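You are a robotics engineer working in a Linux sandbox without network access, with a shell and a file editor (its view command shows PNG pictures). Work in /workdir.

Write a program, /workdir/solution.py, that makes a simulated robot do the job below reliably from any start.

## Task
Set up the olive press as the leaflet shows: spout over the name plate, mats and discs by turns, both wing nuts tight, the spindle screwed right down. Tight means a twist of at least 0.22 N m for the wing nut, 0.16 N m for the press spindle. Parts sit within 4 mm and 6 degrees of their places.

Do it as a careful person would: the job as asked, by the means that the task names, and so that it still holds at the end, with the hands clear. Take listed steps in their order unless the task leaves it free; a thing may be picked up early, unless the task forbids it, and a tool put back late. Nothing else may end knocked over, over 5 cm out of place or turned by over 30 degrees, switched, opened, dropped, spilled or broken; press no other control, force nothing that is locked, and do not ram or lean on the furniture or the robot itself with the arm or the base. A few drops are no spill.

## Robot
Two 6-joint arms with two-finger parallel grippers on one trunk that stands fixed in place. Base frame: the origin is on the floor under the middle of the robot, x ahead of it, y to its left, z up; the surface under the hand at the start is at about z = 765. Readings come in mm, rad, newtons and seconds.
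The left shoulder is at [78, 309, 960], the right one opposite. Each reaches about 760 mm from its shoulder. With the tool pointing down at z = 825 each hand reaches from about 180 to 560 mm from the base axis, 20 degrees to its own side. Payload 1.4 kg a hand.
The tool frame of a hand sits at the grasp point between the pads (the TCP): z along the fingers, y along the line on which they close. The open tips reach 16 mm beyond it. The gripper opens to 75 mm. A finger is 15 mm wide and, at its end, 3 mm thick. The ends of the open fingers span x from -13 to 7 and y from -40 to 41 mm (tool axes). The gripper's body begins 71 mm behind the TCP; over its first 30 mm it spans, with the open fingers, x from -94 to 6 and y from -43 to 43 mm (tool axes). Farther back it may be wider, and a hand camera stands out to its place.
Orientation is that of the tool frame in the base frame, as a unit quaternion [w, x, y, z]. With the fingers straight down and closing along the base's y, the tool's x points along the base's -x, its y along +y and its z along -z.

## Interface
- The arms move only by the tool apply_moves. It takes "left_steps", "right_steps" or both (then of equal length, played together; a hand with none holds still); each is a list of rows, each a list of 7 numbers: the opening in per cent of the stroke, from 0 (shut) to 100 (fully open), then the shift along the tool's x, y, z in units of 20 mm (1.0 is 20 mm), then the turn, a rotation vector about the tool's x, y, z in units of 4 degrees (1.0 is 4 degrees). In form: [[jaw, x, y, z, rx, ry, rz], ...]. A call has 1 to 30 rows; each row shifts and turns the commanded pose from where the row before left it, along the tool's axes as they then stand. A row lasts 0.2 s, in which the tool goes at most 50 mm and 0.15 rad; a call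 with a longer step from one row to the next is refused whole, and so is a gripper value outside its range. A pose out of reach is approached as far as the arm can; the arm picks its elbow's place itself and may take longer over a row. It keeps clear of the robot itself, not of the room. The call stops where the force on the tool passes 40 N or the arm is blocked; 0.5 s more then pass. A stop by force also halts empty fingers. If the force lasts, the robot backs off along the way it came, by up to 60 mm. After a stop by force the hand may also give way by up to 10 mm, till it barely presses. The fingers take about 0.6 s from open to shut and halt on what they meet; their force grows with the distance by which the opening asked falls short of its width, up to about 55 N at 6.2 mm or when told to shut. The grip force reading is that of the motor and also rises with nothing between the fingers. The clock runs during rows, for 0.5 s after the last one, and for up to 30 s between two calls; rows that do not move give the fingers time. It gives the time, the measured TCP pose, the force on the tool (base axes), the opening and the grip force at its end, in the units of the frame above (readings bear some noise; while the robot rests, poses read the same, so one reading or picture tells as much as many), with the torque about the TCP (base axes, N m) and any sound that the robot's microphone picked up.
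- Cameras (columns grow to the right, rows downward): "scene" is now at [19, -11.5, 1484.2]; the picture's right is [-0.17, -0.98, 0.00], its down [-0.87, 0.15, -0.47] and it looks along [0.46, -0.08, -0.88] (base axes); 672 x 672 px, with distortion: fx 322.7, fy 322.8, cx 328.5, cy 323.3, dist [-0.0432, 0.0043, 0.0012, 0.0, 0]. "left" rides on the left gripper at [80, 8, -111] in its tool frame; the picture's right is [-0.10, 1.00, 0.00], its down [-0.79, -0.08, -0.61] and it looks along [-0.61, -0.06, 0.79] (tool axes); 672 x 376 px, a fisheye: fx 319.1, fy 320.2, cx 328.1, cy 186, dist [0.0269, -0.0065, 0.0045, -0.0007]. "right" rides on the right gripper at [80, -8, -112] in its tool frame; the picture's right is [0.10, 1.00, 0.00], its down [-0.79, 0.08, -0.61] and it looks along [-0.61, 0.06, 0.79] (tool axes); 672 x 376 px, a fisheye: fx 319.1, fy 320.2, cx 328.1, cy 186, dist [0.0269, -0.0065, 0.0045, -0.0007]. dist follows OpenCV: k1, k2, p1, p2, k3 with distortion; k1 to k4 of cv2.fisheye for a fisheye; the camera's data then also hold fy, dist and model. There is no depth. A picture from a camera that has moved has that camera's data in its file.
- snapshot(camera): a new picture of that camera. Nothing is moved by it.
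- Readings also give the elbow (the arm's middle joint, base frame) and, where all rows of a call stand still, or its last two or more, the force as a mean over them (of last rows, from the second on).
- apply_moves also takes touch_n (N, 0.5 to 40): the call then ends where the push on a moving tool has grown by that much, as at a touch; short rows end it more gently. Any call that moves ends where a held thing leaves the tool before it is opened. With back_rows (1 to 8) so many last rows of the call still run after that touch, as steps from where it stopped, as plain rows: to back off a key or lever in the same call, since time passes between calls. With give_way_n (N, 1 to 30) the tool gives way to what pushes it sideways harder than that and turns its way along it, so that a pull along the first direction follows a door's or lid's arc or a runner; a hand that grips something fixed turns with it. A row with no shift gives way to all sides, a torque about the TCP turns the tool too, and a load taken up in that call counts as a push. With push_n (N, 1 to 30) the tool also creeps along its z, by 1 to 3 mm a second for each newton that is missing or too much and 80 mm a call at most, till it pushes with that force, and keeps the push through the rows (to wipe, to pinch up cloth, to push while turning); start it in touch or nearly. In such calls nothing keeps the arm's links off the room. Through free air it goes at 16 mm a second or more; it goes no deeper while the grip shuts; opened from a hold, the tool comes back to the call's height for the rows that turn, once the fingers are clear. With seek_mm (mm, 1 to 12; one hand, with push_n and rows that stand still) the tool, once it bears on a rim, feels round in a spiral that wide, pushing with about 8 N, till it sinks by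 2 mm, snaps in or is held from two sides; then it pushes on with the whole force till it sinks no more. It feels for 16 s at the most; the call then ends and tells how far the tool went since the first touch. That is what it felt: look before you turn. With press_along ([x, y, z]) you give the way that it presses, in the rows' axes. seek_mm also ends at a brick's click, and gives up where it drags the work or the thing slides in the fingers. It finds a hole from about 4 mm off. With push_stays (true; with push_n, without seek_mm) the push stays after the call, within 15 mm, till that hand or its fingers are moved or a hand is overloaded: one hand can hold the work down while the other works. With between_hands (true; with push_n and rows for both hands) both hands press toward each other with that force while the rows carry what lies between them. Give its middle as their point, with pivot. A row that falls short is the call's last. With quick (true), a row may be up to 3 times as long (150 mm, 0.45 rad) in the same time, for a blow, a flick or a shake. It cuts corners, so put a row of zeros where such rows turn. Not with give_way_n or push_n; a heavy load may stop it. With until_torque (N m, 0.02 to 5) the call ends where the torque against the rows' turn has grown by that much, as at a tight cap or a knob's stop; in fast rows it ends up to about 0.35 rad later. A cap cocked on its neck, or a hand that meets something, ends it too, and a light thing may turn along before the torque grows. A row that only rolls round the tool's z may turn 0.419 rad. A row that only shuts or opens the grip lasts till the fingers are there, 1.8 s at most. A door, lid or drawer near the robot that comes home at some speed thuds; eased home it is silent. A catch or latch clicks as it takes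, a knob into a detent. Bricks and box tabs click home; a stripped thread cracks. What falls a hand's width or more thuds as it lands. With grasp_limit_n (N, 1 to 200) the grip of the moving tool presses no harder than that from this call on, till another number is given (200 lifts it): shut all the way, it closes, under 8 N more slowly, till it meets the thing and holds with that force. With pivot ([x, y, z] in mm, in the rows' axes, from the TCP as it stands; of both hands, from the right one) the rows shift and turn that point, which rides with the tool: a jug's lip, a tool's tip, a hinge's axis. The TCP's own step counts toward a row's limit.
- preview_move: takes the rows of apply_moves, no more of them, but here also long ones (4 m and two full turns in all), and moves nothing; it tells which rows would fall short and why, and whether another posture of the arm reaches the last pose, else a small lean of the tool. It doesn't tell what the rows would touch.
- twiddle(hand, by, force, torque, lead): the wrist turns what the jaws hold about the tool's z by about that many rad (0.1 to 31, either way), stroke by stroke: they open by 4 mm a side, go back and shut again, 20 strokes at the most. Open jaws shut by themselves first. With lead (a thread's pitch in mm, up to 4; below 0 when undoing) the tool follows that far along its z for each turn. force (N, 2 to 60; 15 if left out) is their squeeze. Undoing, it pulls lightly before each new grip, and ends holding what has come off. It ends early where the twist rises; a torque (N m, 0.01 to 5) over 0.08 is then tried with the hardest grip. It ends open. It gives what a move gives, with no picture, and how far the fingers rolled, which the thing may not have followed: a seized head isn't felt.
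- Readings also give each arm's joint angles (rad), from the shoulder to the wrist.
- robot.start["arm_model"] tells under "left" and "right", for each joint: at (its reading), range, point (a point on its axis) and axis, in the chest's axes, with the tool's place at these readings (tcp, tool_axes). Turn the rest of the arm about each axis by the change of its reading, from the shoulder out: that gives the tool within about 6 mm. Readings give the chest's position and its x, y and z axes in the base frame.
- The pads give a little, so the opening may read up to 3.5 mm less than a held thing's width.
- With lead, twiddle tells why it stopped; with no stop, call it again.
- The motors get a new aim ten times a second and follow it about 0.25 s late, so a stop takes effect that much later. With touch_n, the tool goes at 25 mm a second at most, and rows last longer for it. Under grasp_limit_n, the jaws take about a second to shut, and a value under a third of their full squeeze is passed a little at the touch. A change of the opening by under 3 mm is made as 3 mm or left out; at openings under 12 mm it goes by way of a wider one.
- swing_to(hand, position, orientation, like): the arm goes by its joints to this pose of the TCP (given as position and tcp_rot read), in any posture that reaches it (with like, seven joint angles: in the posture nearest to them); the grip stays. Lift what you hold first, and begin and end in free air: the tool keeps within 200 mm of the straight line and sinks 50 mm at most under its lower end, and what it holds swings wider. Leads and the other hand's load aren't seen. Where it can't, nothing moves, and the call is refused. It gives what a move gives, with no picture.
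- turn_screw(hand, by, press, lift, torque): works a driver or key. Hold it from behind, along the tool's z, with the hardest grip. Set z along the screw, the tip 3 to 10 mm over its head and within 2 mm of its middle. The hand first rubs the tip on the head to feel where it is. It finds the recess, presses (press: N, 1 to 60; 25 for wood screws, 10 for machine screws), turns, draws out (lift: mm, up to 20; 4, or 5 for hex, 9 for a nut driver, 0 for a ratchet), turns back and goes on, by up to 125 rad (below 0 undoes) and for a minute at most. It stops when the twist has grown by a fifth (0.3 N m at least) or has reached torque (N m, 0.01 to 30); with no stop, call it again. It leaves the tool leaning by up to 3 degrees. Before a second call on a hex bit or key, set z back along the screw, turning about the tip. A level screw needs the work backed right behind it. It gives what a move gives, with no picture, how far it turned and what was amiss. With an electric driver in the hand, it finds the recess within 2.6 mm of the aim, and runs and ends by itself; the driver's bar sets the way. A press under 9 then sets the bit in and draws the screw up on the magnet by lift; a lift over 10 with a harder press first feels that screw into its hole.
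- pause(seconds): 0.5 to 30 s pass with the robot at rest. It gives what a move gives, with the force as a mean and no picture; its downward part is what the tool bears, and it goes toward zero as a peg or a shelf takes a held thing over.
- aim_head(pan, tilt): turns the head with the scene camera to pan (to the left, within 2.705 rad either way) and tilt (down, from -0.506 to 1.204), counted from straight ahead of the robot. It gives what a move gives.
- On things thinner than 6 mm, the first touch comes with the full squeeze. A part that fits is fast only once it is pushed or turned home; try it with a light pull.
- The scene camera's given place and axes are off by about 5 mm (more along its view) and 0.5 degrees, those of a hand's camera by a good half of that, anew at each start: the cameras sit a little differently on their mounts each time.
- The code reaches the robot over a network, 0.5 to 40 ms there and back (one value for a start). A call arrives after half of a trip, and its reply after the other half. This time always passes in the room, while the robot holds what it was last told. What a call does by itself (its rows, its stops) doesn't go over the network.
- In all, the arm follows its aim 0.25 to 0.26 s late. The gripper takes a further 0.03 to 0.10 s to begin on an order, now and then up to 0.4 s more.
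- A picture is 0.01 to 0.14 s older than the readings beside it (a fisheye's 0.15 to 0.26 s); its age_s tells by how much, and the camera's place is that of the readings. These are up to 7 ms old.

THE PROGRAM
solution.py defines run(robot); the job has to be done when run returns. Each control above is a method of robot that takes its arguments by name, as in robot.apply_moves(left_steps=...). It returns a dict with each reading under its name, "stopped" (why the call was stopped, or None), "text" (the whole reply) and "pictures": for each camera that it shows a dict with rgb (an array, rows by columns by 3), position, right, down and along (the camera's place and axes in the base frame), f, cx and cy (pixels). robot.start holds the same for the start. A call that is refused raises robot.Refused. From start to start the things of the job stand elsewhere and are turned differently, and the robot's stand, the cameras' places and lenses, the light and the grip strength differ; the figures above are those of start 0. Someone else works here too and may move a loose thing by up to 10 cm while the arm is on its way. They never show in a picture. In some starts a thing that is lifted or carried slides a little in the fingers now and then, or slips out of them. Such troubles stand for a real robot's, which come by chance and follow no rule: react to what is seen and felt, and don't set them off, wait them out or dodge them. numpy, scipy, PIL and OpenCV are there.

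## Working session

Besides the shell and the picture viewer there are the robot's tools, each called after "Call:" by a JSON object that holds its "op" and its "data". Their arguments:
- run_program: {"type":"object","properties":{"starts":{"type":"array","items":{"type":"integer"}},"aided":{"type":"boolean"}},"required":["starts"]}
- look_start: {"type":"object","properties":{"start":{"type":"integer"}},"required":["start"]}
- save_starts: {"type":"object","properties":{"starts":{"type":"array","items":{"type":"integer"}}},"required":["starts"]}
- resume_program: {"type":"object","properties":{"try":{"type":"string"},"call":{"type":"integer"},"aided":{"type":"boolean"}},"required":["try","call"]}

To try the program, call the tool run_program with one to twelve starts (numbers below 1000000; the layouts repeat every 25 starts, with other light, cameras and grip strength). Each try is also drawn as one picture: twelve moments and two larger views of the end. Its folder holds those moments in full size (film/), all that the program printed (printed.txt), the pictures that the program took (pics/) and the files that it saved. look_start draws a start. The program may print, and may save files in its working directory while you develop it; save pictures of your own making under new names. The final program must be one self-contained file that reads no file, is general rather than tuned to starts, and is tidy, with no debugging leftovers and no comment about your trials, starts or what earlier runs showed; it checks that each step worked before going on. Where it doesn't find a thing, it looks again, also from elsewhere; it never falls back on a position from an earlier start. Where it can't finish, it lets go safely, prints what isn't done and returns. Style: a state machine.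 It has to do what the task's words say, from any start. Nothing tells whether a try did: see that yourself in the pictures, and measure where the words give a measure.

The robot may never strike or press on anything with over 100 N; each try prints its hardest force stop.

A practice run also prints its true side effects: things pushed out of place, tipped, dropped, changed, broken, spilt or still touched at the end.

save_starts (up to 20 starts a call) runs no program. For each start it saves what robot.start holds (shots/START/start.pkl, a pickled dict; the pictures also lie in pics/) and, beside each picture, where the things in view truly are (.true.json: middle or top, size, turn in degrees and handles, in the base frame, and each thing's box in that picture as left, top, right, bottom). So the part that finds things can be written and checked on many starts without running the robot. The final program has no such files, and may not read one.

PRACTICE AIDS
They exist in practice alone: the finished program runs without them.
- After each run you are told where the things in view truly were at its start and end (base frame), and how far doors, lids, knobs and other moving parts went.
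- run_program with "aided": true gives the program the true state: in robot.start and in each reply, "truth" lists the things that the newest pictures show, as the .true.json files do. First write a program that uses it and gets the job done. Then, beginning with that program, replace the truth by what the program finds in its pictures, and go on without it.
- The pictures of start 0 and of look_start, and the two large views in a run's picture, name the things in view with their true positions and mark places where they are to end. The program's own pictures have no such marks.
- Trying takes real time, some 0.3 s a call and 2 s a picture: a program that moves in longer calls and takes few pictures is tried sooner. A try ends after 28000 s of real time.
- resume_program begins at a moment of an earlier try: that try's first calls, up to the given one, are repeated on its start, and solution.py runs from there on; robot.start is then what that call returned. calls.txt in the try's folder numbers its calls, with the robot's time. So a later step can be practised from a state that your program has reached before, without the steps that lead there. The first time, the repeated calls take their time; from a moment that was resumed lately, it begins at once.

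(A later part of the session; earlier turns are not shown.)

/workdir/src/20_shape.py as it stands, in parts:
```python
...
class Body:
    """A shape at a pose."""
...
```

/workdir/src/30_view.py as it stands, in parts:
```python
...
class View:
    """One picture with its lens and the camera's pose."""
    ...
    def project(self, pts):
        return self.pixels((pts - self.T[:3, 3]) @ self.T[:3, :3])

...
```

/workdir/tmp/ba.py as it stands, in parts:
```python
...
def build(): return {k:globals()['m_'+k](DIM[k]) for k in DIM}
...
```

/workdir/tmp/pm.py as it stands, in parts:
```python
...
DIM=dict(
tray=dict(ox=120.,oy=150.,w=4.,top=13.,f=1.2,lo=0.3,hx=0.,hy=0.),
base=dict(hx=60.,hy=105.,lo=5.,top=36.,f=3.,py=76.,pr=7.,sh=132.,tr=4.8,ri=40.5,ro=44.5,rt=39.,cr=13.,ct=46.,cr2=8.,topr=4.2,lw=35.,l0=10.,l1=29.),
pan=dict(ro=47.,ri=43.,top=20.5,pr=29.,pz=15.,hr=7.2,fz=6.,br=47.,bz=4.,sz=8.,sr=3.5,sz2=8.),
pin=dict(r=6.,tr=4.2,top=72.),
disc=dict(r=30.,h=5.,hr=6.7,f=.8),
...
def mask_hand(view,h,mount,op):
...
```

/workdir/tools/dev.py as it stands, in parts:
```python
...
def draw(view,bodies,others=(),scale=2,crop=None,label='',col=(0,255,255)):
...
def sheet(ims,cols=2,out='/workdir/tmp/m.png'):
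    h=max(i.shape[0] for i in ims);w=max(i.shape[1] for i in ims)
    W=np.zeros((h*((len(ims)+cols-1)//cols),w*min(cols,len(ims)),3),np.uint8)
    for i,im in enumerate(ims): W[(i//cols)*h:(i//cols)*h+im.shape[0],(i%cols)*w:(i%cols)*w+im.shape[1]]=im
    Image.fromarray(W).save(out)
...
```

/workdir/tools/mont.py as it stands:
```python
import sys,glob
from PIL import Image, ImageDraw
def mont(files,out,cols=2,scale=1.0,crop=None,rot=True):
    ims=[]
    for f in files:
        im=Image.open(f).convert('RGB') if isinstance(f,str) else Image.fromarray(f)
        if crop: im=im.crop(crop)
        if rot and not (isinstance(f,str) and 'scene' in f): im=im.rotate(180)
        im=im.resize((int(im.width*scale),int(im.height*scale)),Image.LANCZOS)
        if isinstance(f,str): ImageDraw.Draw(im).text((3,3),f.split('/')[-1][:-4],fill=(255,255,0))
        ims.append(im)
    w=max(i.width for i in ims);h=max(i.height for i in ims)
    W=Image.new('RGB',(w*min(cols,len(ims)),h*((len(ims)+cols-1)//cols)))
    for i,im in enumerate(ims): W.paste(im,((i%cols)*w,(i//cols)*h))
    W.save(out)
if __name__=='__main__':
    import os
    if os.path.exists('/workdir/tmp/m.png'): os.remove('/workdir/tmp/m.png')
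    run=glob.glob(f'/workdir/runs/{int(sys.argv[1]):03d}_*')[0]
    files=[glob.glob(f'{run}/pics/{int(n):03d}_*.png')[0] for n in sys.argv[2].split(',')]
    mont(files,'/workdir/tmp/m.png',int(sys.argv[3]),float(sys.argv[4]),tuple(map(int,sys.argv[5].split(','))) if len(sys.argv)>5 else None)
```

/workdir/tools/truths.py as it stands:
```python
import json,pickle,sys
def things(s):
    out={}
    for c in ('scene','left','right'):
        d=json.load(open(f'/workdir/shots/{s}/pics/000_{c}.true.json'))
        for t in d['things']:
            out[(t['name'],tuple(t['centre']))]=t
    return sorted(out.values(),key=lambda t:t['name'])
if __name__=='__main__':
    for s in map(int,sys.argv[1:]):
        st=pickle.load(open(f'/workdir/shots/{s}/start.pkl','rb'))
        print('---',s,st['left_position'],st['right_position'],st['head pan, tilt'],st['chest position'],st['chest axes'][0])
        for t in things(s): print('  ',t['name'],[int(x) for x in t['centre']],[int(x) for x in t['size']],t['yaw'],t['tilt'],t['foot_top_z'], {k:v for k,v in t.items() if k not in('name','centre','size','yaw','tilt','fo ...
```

```bash
cd /workdir && cat tmp/ba.py tmp/hand_fit.py; cat solution.py
```

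```text
exec(open('tools/dev.py').read()); exec(open('tmp/pm.py').read())
sys.path.insert(0,'tools'); from truths import things
from scipy.spatial import cKDTree
import copy
def build(): return {k:globals()['m_'+k](DIM[k]) for k in DIM}
def scene(s,SH):
    B=[]
    for t in things(s):
        k=NAMES.get(t['name'])
        if not k: continue
        yaw=np.radians(t['yaw']+(90 if k in('base','pan','beam') else 0)); T=pose(rot_z(yaw),[*t['centre'][:2],t['foot_top_z'][0]]); cov=spread(.35,.3 if k in('mat','disc') else .02,.01,.35)
        if k=='pan': T=T@pose(p=(15,0,0)); cov=spread(1,.02,.01,.35)
        if t['tilt']>1:
            b=Body('x',Shape(),T); b.shape.tube(70 if k=='spindle' else 105,0,30); b.fixed=1
        else: b=Body(k,SH[k],T); b.fixed=0
        b.T0=b.T.copy(); b.cov=cov; B.append(b)
        if k=='pin' or (k=='spindle' and t['tilt']<1):
            n='cup' if k=='pin' else 'holder'; b=Body(n,SH[n],T); b.T0=T.copy(); b.cov=spread(1,.02,.01,.01); b.fixed=0; B.append(b)
    return [b for b in B if not b.fixed],[b for b in B if b.fixed]
if __name__=='__main__':
  D0=copy.deepcopy(DIM); SH=build(); mounts=pickle.load(open('tmp/mounts.pkl','rb')); S={s:scene(s,SH) for s in(0,1,3,16)}; V=[]
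  for s in S:
    L=pickle.load(open(f'runs/009_start{s}/log.pkl','rb'))
    if s==0: L+=[d for d in pickle.load(open('runs/004_start0/log.pkl','rb')) if not d['tag'].startswith('leaf')]
    for d in L:
        if d['cam']!='scene': V.append([s,d,None,0])
  def mk(e):
    s,d,T,_=e; v=View(d['pic']); h=d['cam']; mask_hand(v,h,mounts[s,h],d['last'][h+'_opening']); l=LENS[s,h]; v.focal=v.focal*(1+l[0]); v.centre=v.centre+l[1:3]
    if T is not None: v.T=T
    return v
  LENS={(s,h):np.zeros(3) for s in S for h in MOUNT}
  names=[(k,n) for k in DIM for n in DIM[k]]; allb=[b for s in S for b in S[s][0]]; nd=len(names); nl=nd+6*len(allb); n=nl+3*len(LENS)
  for it,reach in enumerate((6,5,4,3,3,2,2)):
    SH=build(); SD={(k,m):globals()['m_'+k]({**DIM[k],m:DIM[k][m]+1e-4}) for k,m in names}
    for b in allb: b.shape=SH[b.name]
    H=np.zeros((n,n)); g=np.zeros(n); stat={}
    for e in V:
        v=mk(e); B,O=S[e[0]]
        if it<2: 
            G=[b for b in B if b.name in('tray','base')]; fit(v,G,[None]*3,spread(10,10,3,3),[b for b in B+O if b not in G],(40,20,10))
        sc,am,_=fit(v,B,[None]*len(B),spread(10,10,3,3),O,(6,3) if it<2 else (2,)); e[2]=v.T; e[3]=(sc@am/(am.sum()+1),am.sum())
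        if e[3][0]<.45 or e[3][1]<200: continue
        o=Outline(v,B,O); J=np.zeros((len(o.uv),n+6)); J[:,n:]=-o.motion(v.T[:3,3])
        j=nl+3*list(LENS).index((e[0],e[1]['cam'])); J[:,j]=np.sum((o.uv-v.centre)*o.normal,1); J[:,j+1:j+3]=o.normal
        off,cr=o.search(v,reach); w=max(reach/2.5,.8); m=cr*np.exp(-.5*(off/w)**2); fnd=m.max(1); m*=(o.weight/(m.sum(1)+.1)/w**2/9)[:,None]
        for i,b in enumerate(B):
            sel=np.where(o.owner==i)[0]
            if not len(sel): continue
            j=nd+6*allb.index(b); J[sel,j:j+6]=o.motion(b.p)[sel]; eye=apply(inv(b.T),v.T[:3,3]); r0=b.shape.seen_from(eye); idx=cKDTree(apply(b.T,r0[:,:3])).query(o.points[sel])[1]
            for j,(k,mm) in enumerate(names):
                if k==b.name:
                    r1=SD[k,mm].seen_from(eye)
                    if len(r1)==len(r0):
                        dd=np.sum(((r1-r0)[idx,:3]@b.T[:3,:3].T)*o.slope[sel],1)*1e4
                        if np.abs(dd).max()<40: J[sel,j]=dd
            for c in set(o.curve[sel]):
                q=sel[o.curve[sel]==c]; stat[b.name,c]=stat.get((b.name,c),0)+np.array([o.weight[q].sum(),(o.weight*fnd)[q].sum(),m[q].sum(),(m*off)[q].sum(),(m*off**2)[q].sum()])
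        use=np.where(np.abs(J).max(0)>0)[0]; Ju=J[:,use]; A=(Ju.T*m.sum(1))@Ju; a=Ju.T@(m*off).sum(1); Kk=A[:-6,-6:]@np.linalg.inv(A[-6:,-6:]); u=use[:-6]
        H[np.ix_(u,u)]+=A[:-6,:-6]-Kk@A[-6:,:-6]; g[u]+=a[:-6]-Kk@a[-6:]
    for j,(k,m) in enumerate(names): H[j,j]+=1/4; g[j]-=(DIM[k][m]-D0[k][m])/4
    for i,b in enumerate(allb): P=np.linalg.inv(b.cov); s=slice(nd+6*i,nd+6*i+6); H[s,s]+=P; g[s]-=P@difference(b.T,b.T0)
    for i,k in enumerate(LENS): P=np.diag([1e4,1,1]); s=slice(nl+3*i,nl+3*i+3); H[s,s]+=P; g[s]-=P@LENS[k]
    x=np.linalg.solve(H,g)*1.4
    for j,(k,m) in enumerate(names): DIM[k][m]+=x[j]
    for i,b in enumerate(allb): b.T=nudged(b.T,x[nd+6*i:][:6])
    for i,k in enumerate(LENS): LENS[k]+=x[nl+3*i:][:3]
    print(it,np.percentile([e[3][0] for e in V],[5,25,50,75]),flush=True)
  sd=np.sqrt(np.diag(np.linalg.inv(H)))
  for k in DIM:
    print(k,' '.join(f'{m}={v:.2f}'+('?' if sd[names.index((k,m))]>.3 else '') for m,v in DIM[k].items()))
    if k!='nut': print('     ',' '.join(f'{c}:{v[1]/v[0]:.2f}/{v[3]/v[2]:+.1f}' for (kk,c),v in sorted(stat.items()) if kk==k))
  print({k:(v*[100,1,1]).round(2).tolist() for k,v in LENS.items()})
  for s in S:
    for b in S[s][0]:
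        if b.name in('cup','holder','mat','disc','pan'):
            t=min((c for c in S[s][0] if c.name=='tray'),key=lambda c:np.linalg.norm(c.p-b.p)); print(b.name,apply(inv(t.T),b.p).round(1),end='')
    print()
  pickle.dump((DIM,[(s,{k:v for k,v in d.items() if k!='pic'},T,q) for s,d,T,q in V],{s:[(b.name,b.T) for b in S[s][0]] for s in S}),open('tmp/ba.pkl','wb'))
exec(open('tools/dev.py').read())
from scipy.spatial import cKDTree
MOUNT={'left':[79.2349,8.7899,-111.3214,-0.4964,-0.5472,1.6007],'right':[81.1863,-7.6262,-112.1232,-0.5334,-0.4835,1.4146]}
D=dict(x0=7.,y0=2.6,z0=13.5,x1=7.,y1=7.4,x2=7.,y2=23.,bx0=-8.,bx1=-47.,by=2.,y3=23.5,sz=-64.,sy=35.,rz=-76.,ry=0)
def hand(D,op,side):
    s=Shape(3); g=op/2
    for k in(1,-1):
        kw=dict(hint=DARK,span=0,rim=0)
        s.line((D['x0'],k*(g+D['y0']),10),(D['x1'],k*(g+D['y1']),-16),(0,k,0),**kw)
        s.line((D['x1'],k*(g+D['y1']+D['ry']),-16),(D['x2'],k*(g+D['y2']),-54),(0,k,0),**kw)
        if op>30:
            s.line((D['bx0'],k*g,10),(D['bx1'],k*(g+D['by']),-32),(-1,0,1),**kw)
        s.spacing=0.6
        s.line((D['x0']-(0 if op<30 else 1),k*(g-0.3),D['z0']),(D['x0'],k*(g+1),D['z0']),(0,0,1),crease=6,**kw); s.spacing=3
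    return s
if __name__=='__main__':
  M=pickle.load(open('tmp/fingmean.pkl','rb'))
  views=[]
  st=pickle.load(open('shots/0/start.pkl','rb'))
  for (s,h,k),(im,op) in M.items():
    v=View(dict(st['pictures'][h],rgb=im)); op>70 and views.append(((s,h),v,op))
  for s in range(25):
    st=pickle.load(open(f'shots/{s}/start.pkl','rb'))
    for h in MOUNT: views.append(((s,h),View(st['pictures'][h]),st[h+'_opening']))
  keys=sorted(set(k for k,_,_ in views)); nom={k:pose(rot(MOUNT[k[1]][3:]),MOUNT[k[1]][:3]) for k in keys}; cur={k:v.copy() for k,v in nom.items()}
  names=list(D); D0=dict(D)
  for it,reach in enumerate((20,12,12,6,6,4,4,3,3,2,2,2)):
    n=len(names)+6*len(keys); H=np.zeros((n,n)); b=np.zeros(n); res=[]
    for k,v,op in views:
        v.T=cur[k]; side=1 if k[1]=='right' else -1; sh=hand(D,op,side); o=Outline(v,[Body('h',sh,np.eye(4))])
        r0=sh.seen_from(v.T[:3,3]); idx=cKDTree(r0[:,:3]).query(o.points)[1]
        J=np.zeros((len(idx),n))
        for j,nm in enumerate(names):
            r1=hand({**D,nm:D[nm]+1e-4},op,side).seen_from(v.T[:3,3])
            if len(r1)==len(r0): J[:,j]=np.sum((r1-r0)[idx,:3]*o.slope,1)*1e4
        i=len(names)+6*keys.index(k); J[:,i:i+6]=-o.motion(v.T[:3,3])
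        off,cr=o.search(v,reach); w=max(reach/2.5,.8); m=cr*np.exp(-.5*(off/w)**2); m*=(o.weight/(m.sum(1)+.1)/w**2)[:,None]
        H+=(J.T*m.sum(1))@J; b+=J.T@(m*off).sum(1); res.append(np.sqrt((m*off**2).sum()/m.sum()))
    for j,nm in enumerate(names): H[j,j]+=1/9; b[j]-=(D[nm]-D0[nm])/9
    for i,k in enumerate(keys):
        P=np.linalg.inv(spread(2.5,2.5,.3,.3)); s=slice(len(names)+6*i,len(names)+6*i+6); H[s,s]+=P; b[s]-=P@difference(cur[k],nom[k])
    x=np.linalg.solve(H,b)
    for j,nm in enumerate(names): D[nm]+=x[j]
    for i,k in enumerate(keys): cur[k]=nudged(cur[k],x[len(names)+6*i:][:6])
    print(it,np.mean(res),np.max(res))
  print({k:round(float(v),2) for k,v in D.items()}); print(np.sqrt(np.diag(np.linalg.inv(H)))[:len(names)])
  E=np.array([difference(cur[k],nom[k])*[1,1,1,57.3,57.3,57.3] for k in keys]); print(E.mean(0),E.std(0)); print(E[:8])
  pickle.dump(cur,open('tmp/mounts.pkl','wb'))
  print(np.sort(res)[-12:], np.abs(E).max(0))
import numpy as np
import cv2
from scipy.spatial.transform import Rotation

UP = np.array([0.0, 0.0, 1.0])
DOWN_POSE = np.diag([-1.0, 1.0, -1.0])


def unit(v):
    v = np.asarray(v, float)
    return v / (np.linalg.norm(v, axis=-1, keepdims=True) + 1e-12)


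def rot(vec):
    return Rotation.from_rotvec(np.asarray(vec, float)).as_matrix()


def rotvec(R):
    return Rotation.from_matrix(R).as_rotvec()


def rot_z(a):
    return rot([0.0, 0.0, a])


def pose(R=None, p=(0.0, 0.0, 0.0)):
    T = np.eye(4)
    if R is not None:
        T[:3, :3] = R
    T[:3, 3] = p
    return T


def inv(T):
    return pose(T[:3, :3].T, -T[:3, :3].T @ T[:3, 3])


def apply(T, pts):
    return np.asarray(pts, float) @ T[:3, :3].T + T[:3, 3]


def wrap(a, period=2 * np.pi):
    return (a + period / 2) % period - period / 2


UPPER, FORE, FORE_RISE, WRIST_LINK = 264.0, 252.24, np.arctan2(60.0, 245.0), 74.0
WRIST_IN_TOOL = np.array([-44.0, 0.0, -166.3])
LIMITS = np.array([[-2.58, 2.58], [-1.535, 2.059], [0.035, 3.054], [-1.535, 1.535], [-1.535, 1.535], [-2.059, 2.059]])


def shoulder(hand):
    return np.array([60.0, 300.0 if hand == "left" else -300.0, 960.0])


def joints_for(hand, T):
    """Joint angles (yaw, shoulder, elbow, pitch, sway, roll) and the spare reach in mm."""
    R = T[:3, :3]
    w = apply(T, WRIST_IN_TOOL) - shoulder(hand)
    yaw = np.arctan2(w[1], w[0])
    L = rot_z(-yaw) @ R
    z = L[:, 2]
    lean = np.arctan2(z[0], -z[2])
    sway = np.arcsin(np.clip(z[1], -1, 1))
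    M = (rot([0, -lean, 0]) @ rot([sway, 0, 0])).T @ L @ DOWN_POSE
    roll = np.arctan2(M[1, 0], M[0, 0])
    r = np.hypot(w[0], w[1]) - 20.0 - WRIST_LINK * np.sin(lean)
    h = w[2] + WRIST_LINK * np.cos(lean)
    d = np.hypot(r, h)
    spare = UPPER + FORE - d
    d = min(d, UPPER + FORE - 1e-6)
    rise = np.arctan2(h, r)
    a = np.arccos(np.clip((UPPER ** 2 + d * d - FORE ** 2) / (2 * UPPER * d), -1, 1))
    b = np.arccos(np.clip((FORE ** 2 + d * d - UPPER ** 2) / (2 * FORE * d), -1, 1))
    q2 = np.pi / 2 - rise - a
    q3 = FORE_RISE - (rise - b) - q2 + np.pi / 2
    q4 = np.pi - lean - q2 - q3
    return np.array([yaw, q2, q3, q4, sway, roll]), spare


def arm_frames(hand, q):
    """The tool's pose for these joint angles, and each joint's point and axis."""
    R = rot_z(q[0])
    side = R[:, 1]
    p0 = shoulder(hand)
    p1 = p0 + 20.0 * R[:, 0]
    p2 = p1 + R @ [UPPER * np.sin(q[1]), 0.0, UPPER * np.cos(q[1])]
    rise = FORE_RISE - q[1] - q[2] + np.pi / 2
    p3 = p2 + R @ [FORE * np.cos(rise), 0.0, FORE * np.sin(rise)]
    R = R @ rot([0.0, q[1] + q[2] + q[3] - np.pi, 0.0])
    wrist = p3 - WRIST_LINK * R[:, 2]
    sway_axis = R[:, 0]
    R = R @ rot([q[4], 0.0, 0.0])
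    roll_axis = R[:, 2]
    R = R @ rot_z(q[5]) @ DOWN_POSE
    points = np.array([p0, p1, p2, p3, wrist, wrist])
    axes = np.array([UP, side, side, side, sway_axis, roll_axis])
    return pose(R, wrist - R @ WRIST_IN_TOOL), points, axes


def jacobian(hand, q, at=None):
    T, points, axes = arm_frames(hand, q)
    at = T[:3, 3] if at is None else at
    return np.vstack([np.cross(axes, at - points).T, axes.T])
import pickle, os, time
np.set_printoptions(precision=2,suppress=True,linewidth=170)
def read_pose(r,h):
    w,x,y,z=r[h+'_tcp_rot']
    return pose(Rotation.from_quat([x,y,z,w]).as_matrix(),r[h+'_position'])
class X:
    def __init__(s,robot):
        s.r=robot; s.last=robot.start; s.cmd={h:read_pose(robot.start,h) for h in('left','right')}; s.jaw={'left':100,'right':100}; s.log=[]
    def rows(s,h,A,B,step=40,turn=0.13):
        D=inv(A)@B; rv=rotvec(D[:3,:3])
        n=int(max(1,np.ceil(np.linalg.norm(D[:3,3])/step),np.ceil(np.linalg.norm(rv)/turn)))
        rows=[];P=np.eye(4)
        for i in range(1,n+1):
            Q=pose(rot(rv*i/n),D[:3,3]*i/n); d=inv(P)@Q; P=Q
            rows.append([s.jaw[h]]+list(d[:3,3]/20)+list(np.degrees(rotvec(d[:3,:3]))/4))
        return [[float(v) for v in r] for r in rows]
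    def go(s,h,T,frm='cmd',step=40,**kw):
        A=s.cmd[h] if frm=='cmd' else read_pose(s.last,h)
        t=time.time()
        r=s.r.apply_moves(**{h+'_steps':s.rows(h,A,T,step)},**kw)
        s.last=r; s.cmd[h]=T; M=read_pose(r,h)
        print(h,'to',T[:3,3],'err',M[:3,3]-T[:3,3],np.degrees(rotvec(M[:3,:3]@T[:3,:3].T)),'F',r[h+'_wrist_force'],r['stopped'],'clk',r['clock'],list(r['pictures']),'%.1fs'%(time.time()-t))
        return r
    def snap(s,c,tag):
        t=time.time()
        r=s.r.snapshot(camera=c)
        d={k:v for k,v in r.items() if k!='pictures'}; d['pic']=dict(r['pictures'][c]); d['tag']=tag; d['cam']=c; d['last']={k:v for k,v in s.last.items() if k!='pictures'}
        s.log.append(d); print('snap',len(s.log)-1,tag,'%.1fs'%(time.time()-t))
        return r
    def save(s): pickle.dump(s.log,open('log.pkl','wb'))
def tool(p,tilt=0,az=0,roll=0):
    return pose(rot_z(np.radians(az))@rot([0,-np.radians(tilt),0])@rot_z(np.radians(roll))@DOWN_POSE,p)
K=np.array([80,80,80,10,10,10.])*1000
def qread(r,h):
    a=np.array(r[h+'_joint angles']); s=1 if h=='right' else -1
    q=np.array([s*a[0],a[1],a[3],a[4],-s*(a[5]-np.pi/2),-s*a[6]])
    T,P,A=arm_frames(h,q); J=jacobian(h,q)[:3]; Je=np.cross(A,P[2]-P).T; Je[:,2:]=0
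    M=np.vstack([J/0.1,Je/0.1,np.eye(6)/0.0004]); b=np.r_[(np.array(r[h+'_position'])-T[:3,3])/0.1,(np.array(r[h+'_elbow'])-P[2])/0.1,np.zeros(6)]
    return q+np.linalg.lstsq(M,b,rcond=None)[0],q
import io,contextlib,sys
PTS=np.array([[0,40,16],[0,-40,16],[0,0,16],[100,0,-90],[80,0,-90],[-94,70,-71],[-94,-70,-71],[-94,0,-71],[0,70,-71],[0,-70,-71],[-44,0,-166]])
def safe(h,q):
    if np.any(q<LIMITS[:,0]+.08) or np.any(q>LIMITS[:,1]-.08): return False
    T=arm_frames(h,q)[0]
    if joints_for(h,T)[1]<6: return False
    P=apply(T,PTS); 
    lo=np.where((P[:,0]>430)&(P[:,1]>-210)&(P[:,1]<140),965,np.where((P[:,1]>50)&(P[:,1]<230)&(P[:,0]<440),880,np.where((P[:,0]>470)&(P[:,1]<0),865,828)))
    return np.all(P[:,2]>lo) and np.all(P[:,0]<625) and np.all(P[:,1]<400) and P[:,0].min()>170
def run(robot):
  with contextlib.redirect_stdout(open('log.txt','w')):
    x=X(robot); rng=np.random.default_rng(int(robot.start['pictures']['scene']['f']*10))
    park={'right':tool([250,-480,990]),'left':tool([270,450,990])}
    x.go('right',park['right']); x.go('left',park['left'])
    x.snap('scene','scene')
    for h in('right','left'):
        s=1 if h=='left' else -1
        q=joints_for(h,x.cmd[h])[0]; qp=q.copy()
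        x.go(h,tool([330,s*280,980])); q=joints_for(h,x.cmd[h])[0]; q0=q.copy()
        for k in range(46):
            for it in range(100000):
                p=np.array([rng.uniform(300,580),rng.uniform(-420,20) if h=='right' else rng.uniform(-100,300),rng.uniform(845,1000)])
                az=np.degrees(np.arctan2(p[1]-s*300,p[0]-60))
                T=tool(p,rng.uniform(-10,35),az,rng.uniform(-110,110) if k%2 else rng.uniform(-40,40)); T[:3,:3]=rot(rng.normal(0,.12,3))@T[:3,:3]
                qn,sp=joints_for(h,T)
                if k==45 and it==0: qn,sp=q0,10
                if sp>6 and all(safe(h,q+(qn-q)*a) for a in np.linspace(1,0.05,20)) and (k<44 or all(safe(h,q0+(qn-q0)*a) for a in np.linspace(1,0.05,20))): break
            x.jaw[h]=[100,100,0,50,100,80,20][k%7]
            n=int(np.abs(qn-q).max()/0.09)+1; rows=[];P=x.cmd[h]
            for a in np.linspace(0,1,n+1)[1:]:
                Q=arm_frames(h,q+(qn-q)*a)[0]; rows+=x.rows(h,P,Q);P=Q
            rows+=x.rows(h,P,P)*2
            for i in range(0,len(rows),30): x.last=robot.apply_moves(**{h+'_steps':rows[i:i+30]}); print(x.last['stopped'])
            x.cmd[h]=P; q=qn; print(np.degrees(q-qread(x.last,h)[0]))
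            x.snap(h,'cal'); x.log[-1]['qc']=q
        x.go(h,park[h])
    x.save()
```

View /workdir/start0/pics/000_scene.png

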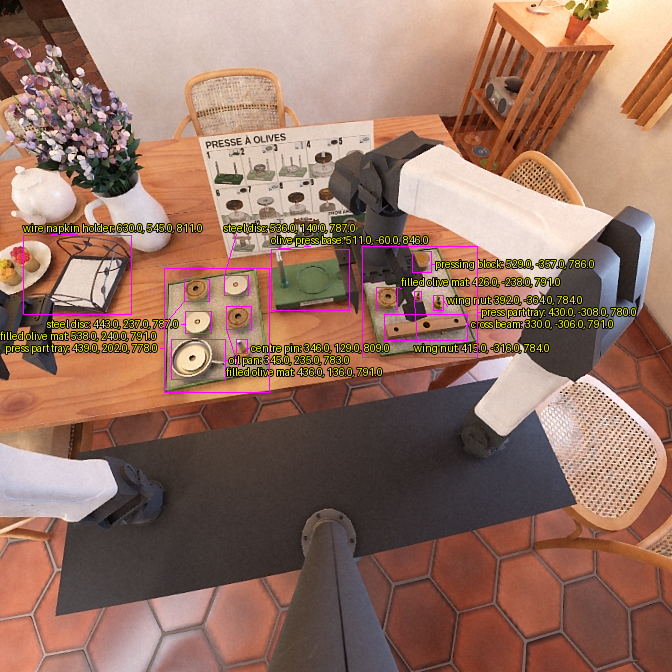

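```bash
cd /workdir && python -c "
import pickle
L=pickle.load(open('runs/004_start0/log.pkl','rb'))
print([(i,d['tag']) for i,d in enumerate(L)])
"; ls runs/004_start0/pics | grep png | tr '\n' ' '; python tools/truths.py 0
```

```text
[(0, 'beam'), (1, 'nuts'), (2, 'mat'), (3, 'spindle'), (4, 'spindle2'), (5, 'base'), (6, 'leaf'), (7, 'leaf2'), (8, 'leaf3'), (9, 'leaf4'), (10, 'base_front'), (11, 'pan'), (12, 'pan2'), (13, 'pin'), (14, 'mats'), (15, 'mats2'), (16, 'leaf5'), (17, 'leaf6'), (18, 'scene')]
000_left.png 000_right.png 000_scene.png 005_right.png 007_right.png 010_right.png 012_right.png 014_right.png 018_right.png 020_right.png 022_right.png 024_right.png 026_right.png 030_right.png 035_left.png 037_left.png 040_left.png 043_left.png 045_left.png 049_left.png 051_left.png 055_scene.png --- 0 [278.2, 438.9, 996.1] [297.5, -150.3, 997.3] [-0.175, 1.08] [-0.1, 0.1, 960.0] [1.0, -0.0004, 0.0]
   centre pin [346, 129, 809] [12, 12, 72] -88.0 0 [773.0, 845.0] 
   cross beam [330, -306, 791] [194, 32, 20] -91.0 0 [781.0, 801.0] 
   filled olive mat [436, 136, 791] [60, 57, 13] -88.0 0 [785.0, 798.0] 
   filled olive mat [538, 240, 791] [60, 57, 13] -88.0 0 [785.0, 798.0] 
   filled olive mat [426, -238, 791] [60, 57, 13] -91.0 0 [785.0, 798.0] 
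   oil pan [345, 235, 783] [94, 124, 21] -18.0 0 [773.0, 794.0] 
   olive press base [511, -60, 846] [210, 120, 162] -90.0 0 [765.0, 927.0] 
   press part tray [430, -308, 780] [240, 300, 30] -91.0 0 [765.0, 795.0] 
   press part tray [439, 202, 778] [240, 300, 26] -88.0 0 [765.0, 791.0] 
   press spindle [571, -277, 786] [91, 24, 61] -128.0 92 [767.0, 804.0] 
   pressing block [529, -357, 786] [56, 56, 26] -91.0 0 [773.0, 799.0] 
   steel disc [536, 140, 787] [60, 57, 5] -88.0 0 [785.0, 790.0] 
   steel disc [443, 237, 787] [60, 57, 5] -88.0 0 [785.0, 790.0] 
   wing nut [415, -316, 784] [41, 21, 22] -21.0 0 [773.0, 795.0] 
   wing nut [392, -364, 784] [41, 21, 22] 168.0 0 [773.0, 795.0] 
   wire napkin holder [630, 545, 811] [186, 186, 92] 166.0 0 [765.0, 857.0] 
```

```bash
cd /workdir && python tools/mont.py 4,7,12,18,37,24,26 2 1.0
```

```text
Traceback (most recent call last):
  File "/workdir/tools/mont.py", line 19, in <module>
    run=glob.glob(f'/workdir/runs/{int(sys.argv[1]):03d}_*')[0]
                                   ~~~^^^^^^^^^^^^^
ValueError: invalid literal for int() with base 10: '4,7,12,18,37,24,26'
```

View /workdir/tmp/m.png

```text
The path /workdir/tmp/m.png does not exist. Please provide a valid path.
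```

```bash
cd /workdir && python tools/mont.py 4 7,12,18,37,24,26 2 1.0
```

```text
(no output)
```

View /workdir/tmp/m.png

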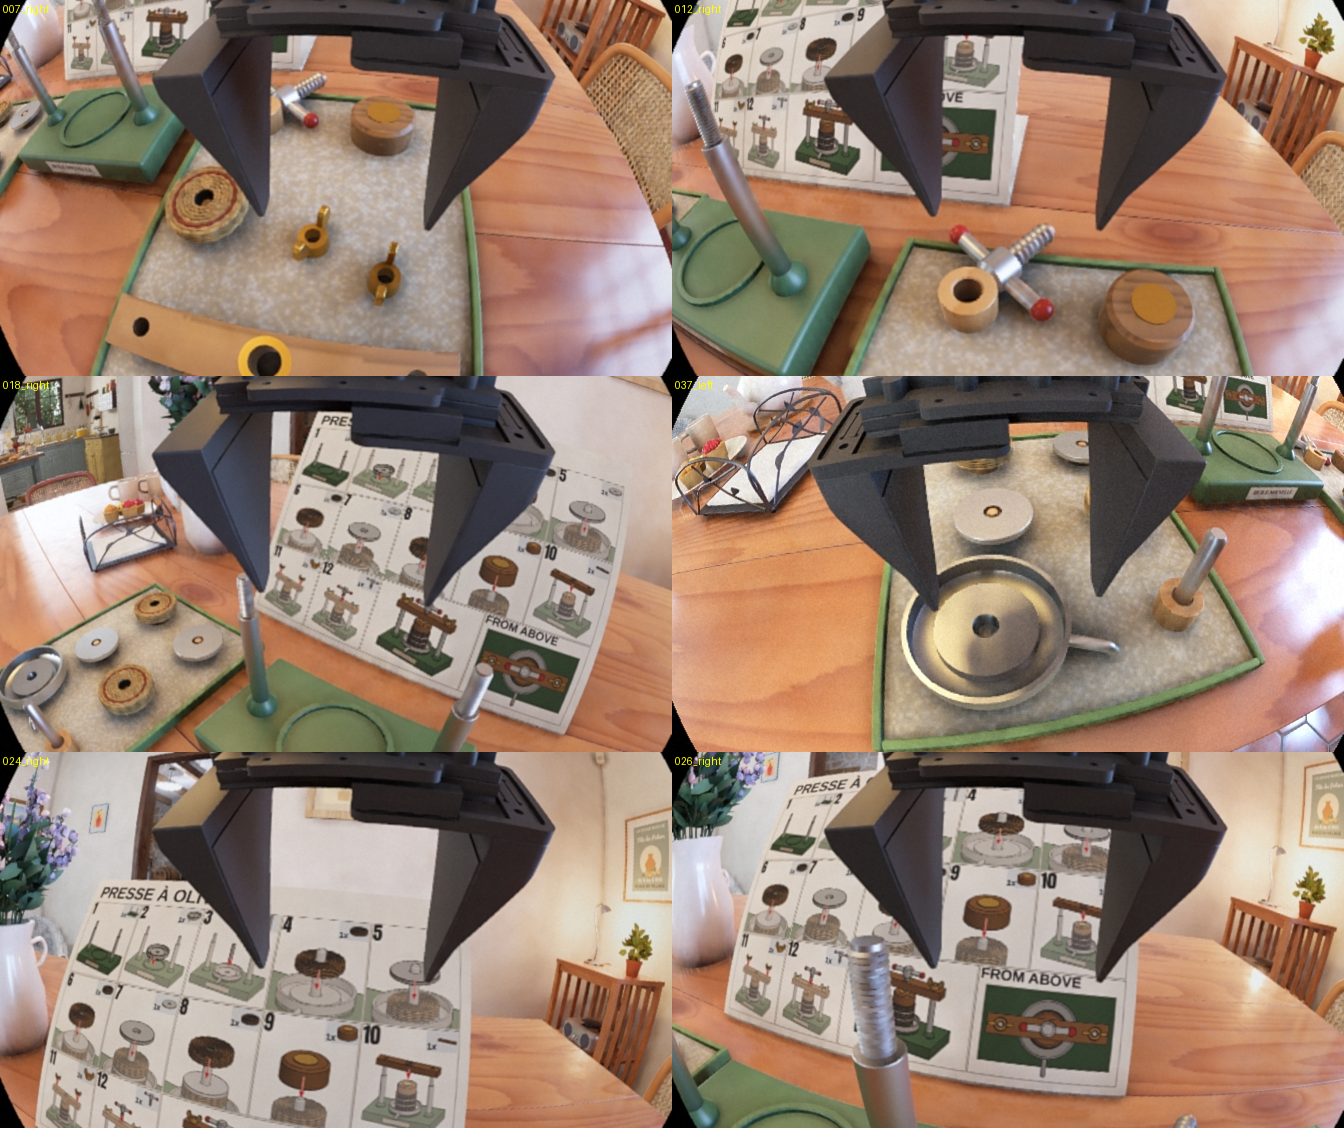

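```bash
cd /workdir && cat > tmp/t3.py <<'E'
exec(open('tmp/ba.py').read().split("if __name__")[0])
D,V,BB=pickle.load(open('tmp/ba.pkl','rb'))
for k in D: print(k,{m:round(float(v),2) for m,v in D[k].items()})
DIM.update(D); SH=build(); mounts=pickle.load(open('tmp/mounts.pkl','rb'))
L={d['tag']:d for d in pickle.load(open('runs/004_start0/log.pkl','rb'))}
B=[Body(n,SH[n],T) for n,T in BB[0]]
ims=[]
for tag,name in (('beam','beam'),('nuts','nut'),('mat','mat'),('spindle','block'),('pan2','pan'),('mats','disc'),('base','base'),('pin','pin')):
    s,d,T,q=[v for v in V if v[1]['tag']==tag][0]
    v=View(L[tag]['pic']); mask_hand(v,d['cam'],mounts[0,d['cam']],75); v.T=T
    b=min((b for b in B if b.name==name),key=lambda b:np.linalg.norm(v.project(b.p)-v.centre))
    ims.append(draw(v,B,scale=2.5,crop=(v.project(b.p+[0,0,10 if name not in('base','pin') else 35]),70),label=name))
sheet(ims,4)
E
python tmp/t3.py
```

```text
tray {'ox': 120.26, 'oy': 150.21, 'w': 5.96, 'top': 12.01, 'f': 1.05, 'lo': 0.51, 'hx': 0.0, 'hy': 0.0}
base {'hx': 60.27, 'hy': 105.33, 'lo': 1.71, 'top': 35.66, 'f': 8.09, 'py': 75.1, 'pr': 7.09, 'sh': 131.29, 'tr': 4.56, 'ri': 39.6, 'ro': 46.37, 'rt': 35.83, 'cr': 13.68, 'ct': 46.0, 'cr2': 8.0, 'topr': 3.62, 'lw': 43.15, 'l0': 8.68, 'l1': 25.72}
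pan {'ro': 47.31, 'ri': 43.57, 'top': 20.12, 'pr': 30.15, 'pz': 13.54, 'hr': 7.19, 'fz': 12.99, 'br': 43.55, 'bz': 2.33, 'sz': 11.18, 'sr': 3.1, 'sz2': 9.06}
pin {'r': 5.85, 'tr': 4.29, 'top': 71.29}
disc {'r': 30.45, 'h': 2.4, 'hr': 5.73, 'f': 4.28}
mat {'r': 29.73, 'h': 11.78, 'f': 1.08, 'r0': 21.76, 'r1': 23.77, 'hr': 6.27, 'rz': 13.57, 'lo': -0.04}
block {'r': 27.59, 'sh': 21.33, 'tr': 27.96, 'h': 21.75, 'br': 14.0, 'lo': 0.96}
beam {'hx': 15.76, 'hy': 96.92, 'h': 19.14, 'f': -0.78, 'py': 76.0, 'hr': 5.6, 'cr': 8.5, 'br': 13.0, 'lo': 0.25}
nut {'r0': 9.25, 'r1': 9.24, 'h': 13.0, 'hr': 4.39, 'wx': 14.73, 'wz': 16.04, 'wr': 5.47, 't': 2.2, 'wz0': 1.89}
spindle {'bx': 38.82, 'bz': 51.15, 'br': 6.35, 'r': 5.02, 'hr': 11.86, 'h0': 40.9, 'h1': 57.39, 'sr': 7.69, 'f': -0.44, 'tipr': 5.0}
holder {'r': 16.39, 'h': 21.57, 'hr': 8.86}
cup {'r': 14.82, 'h': 17.39, 'hr': 7.16}
```

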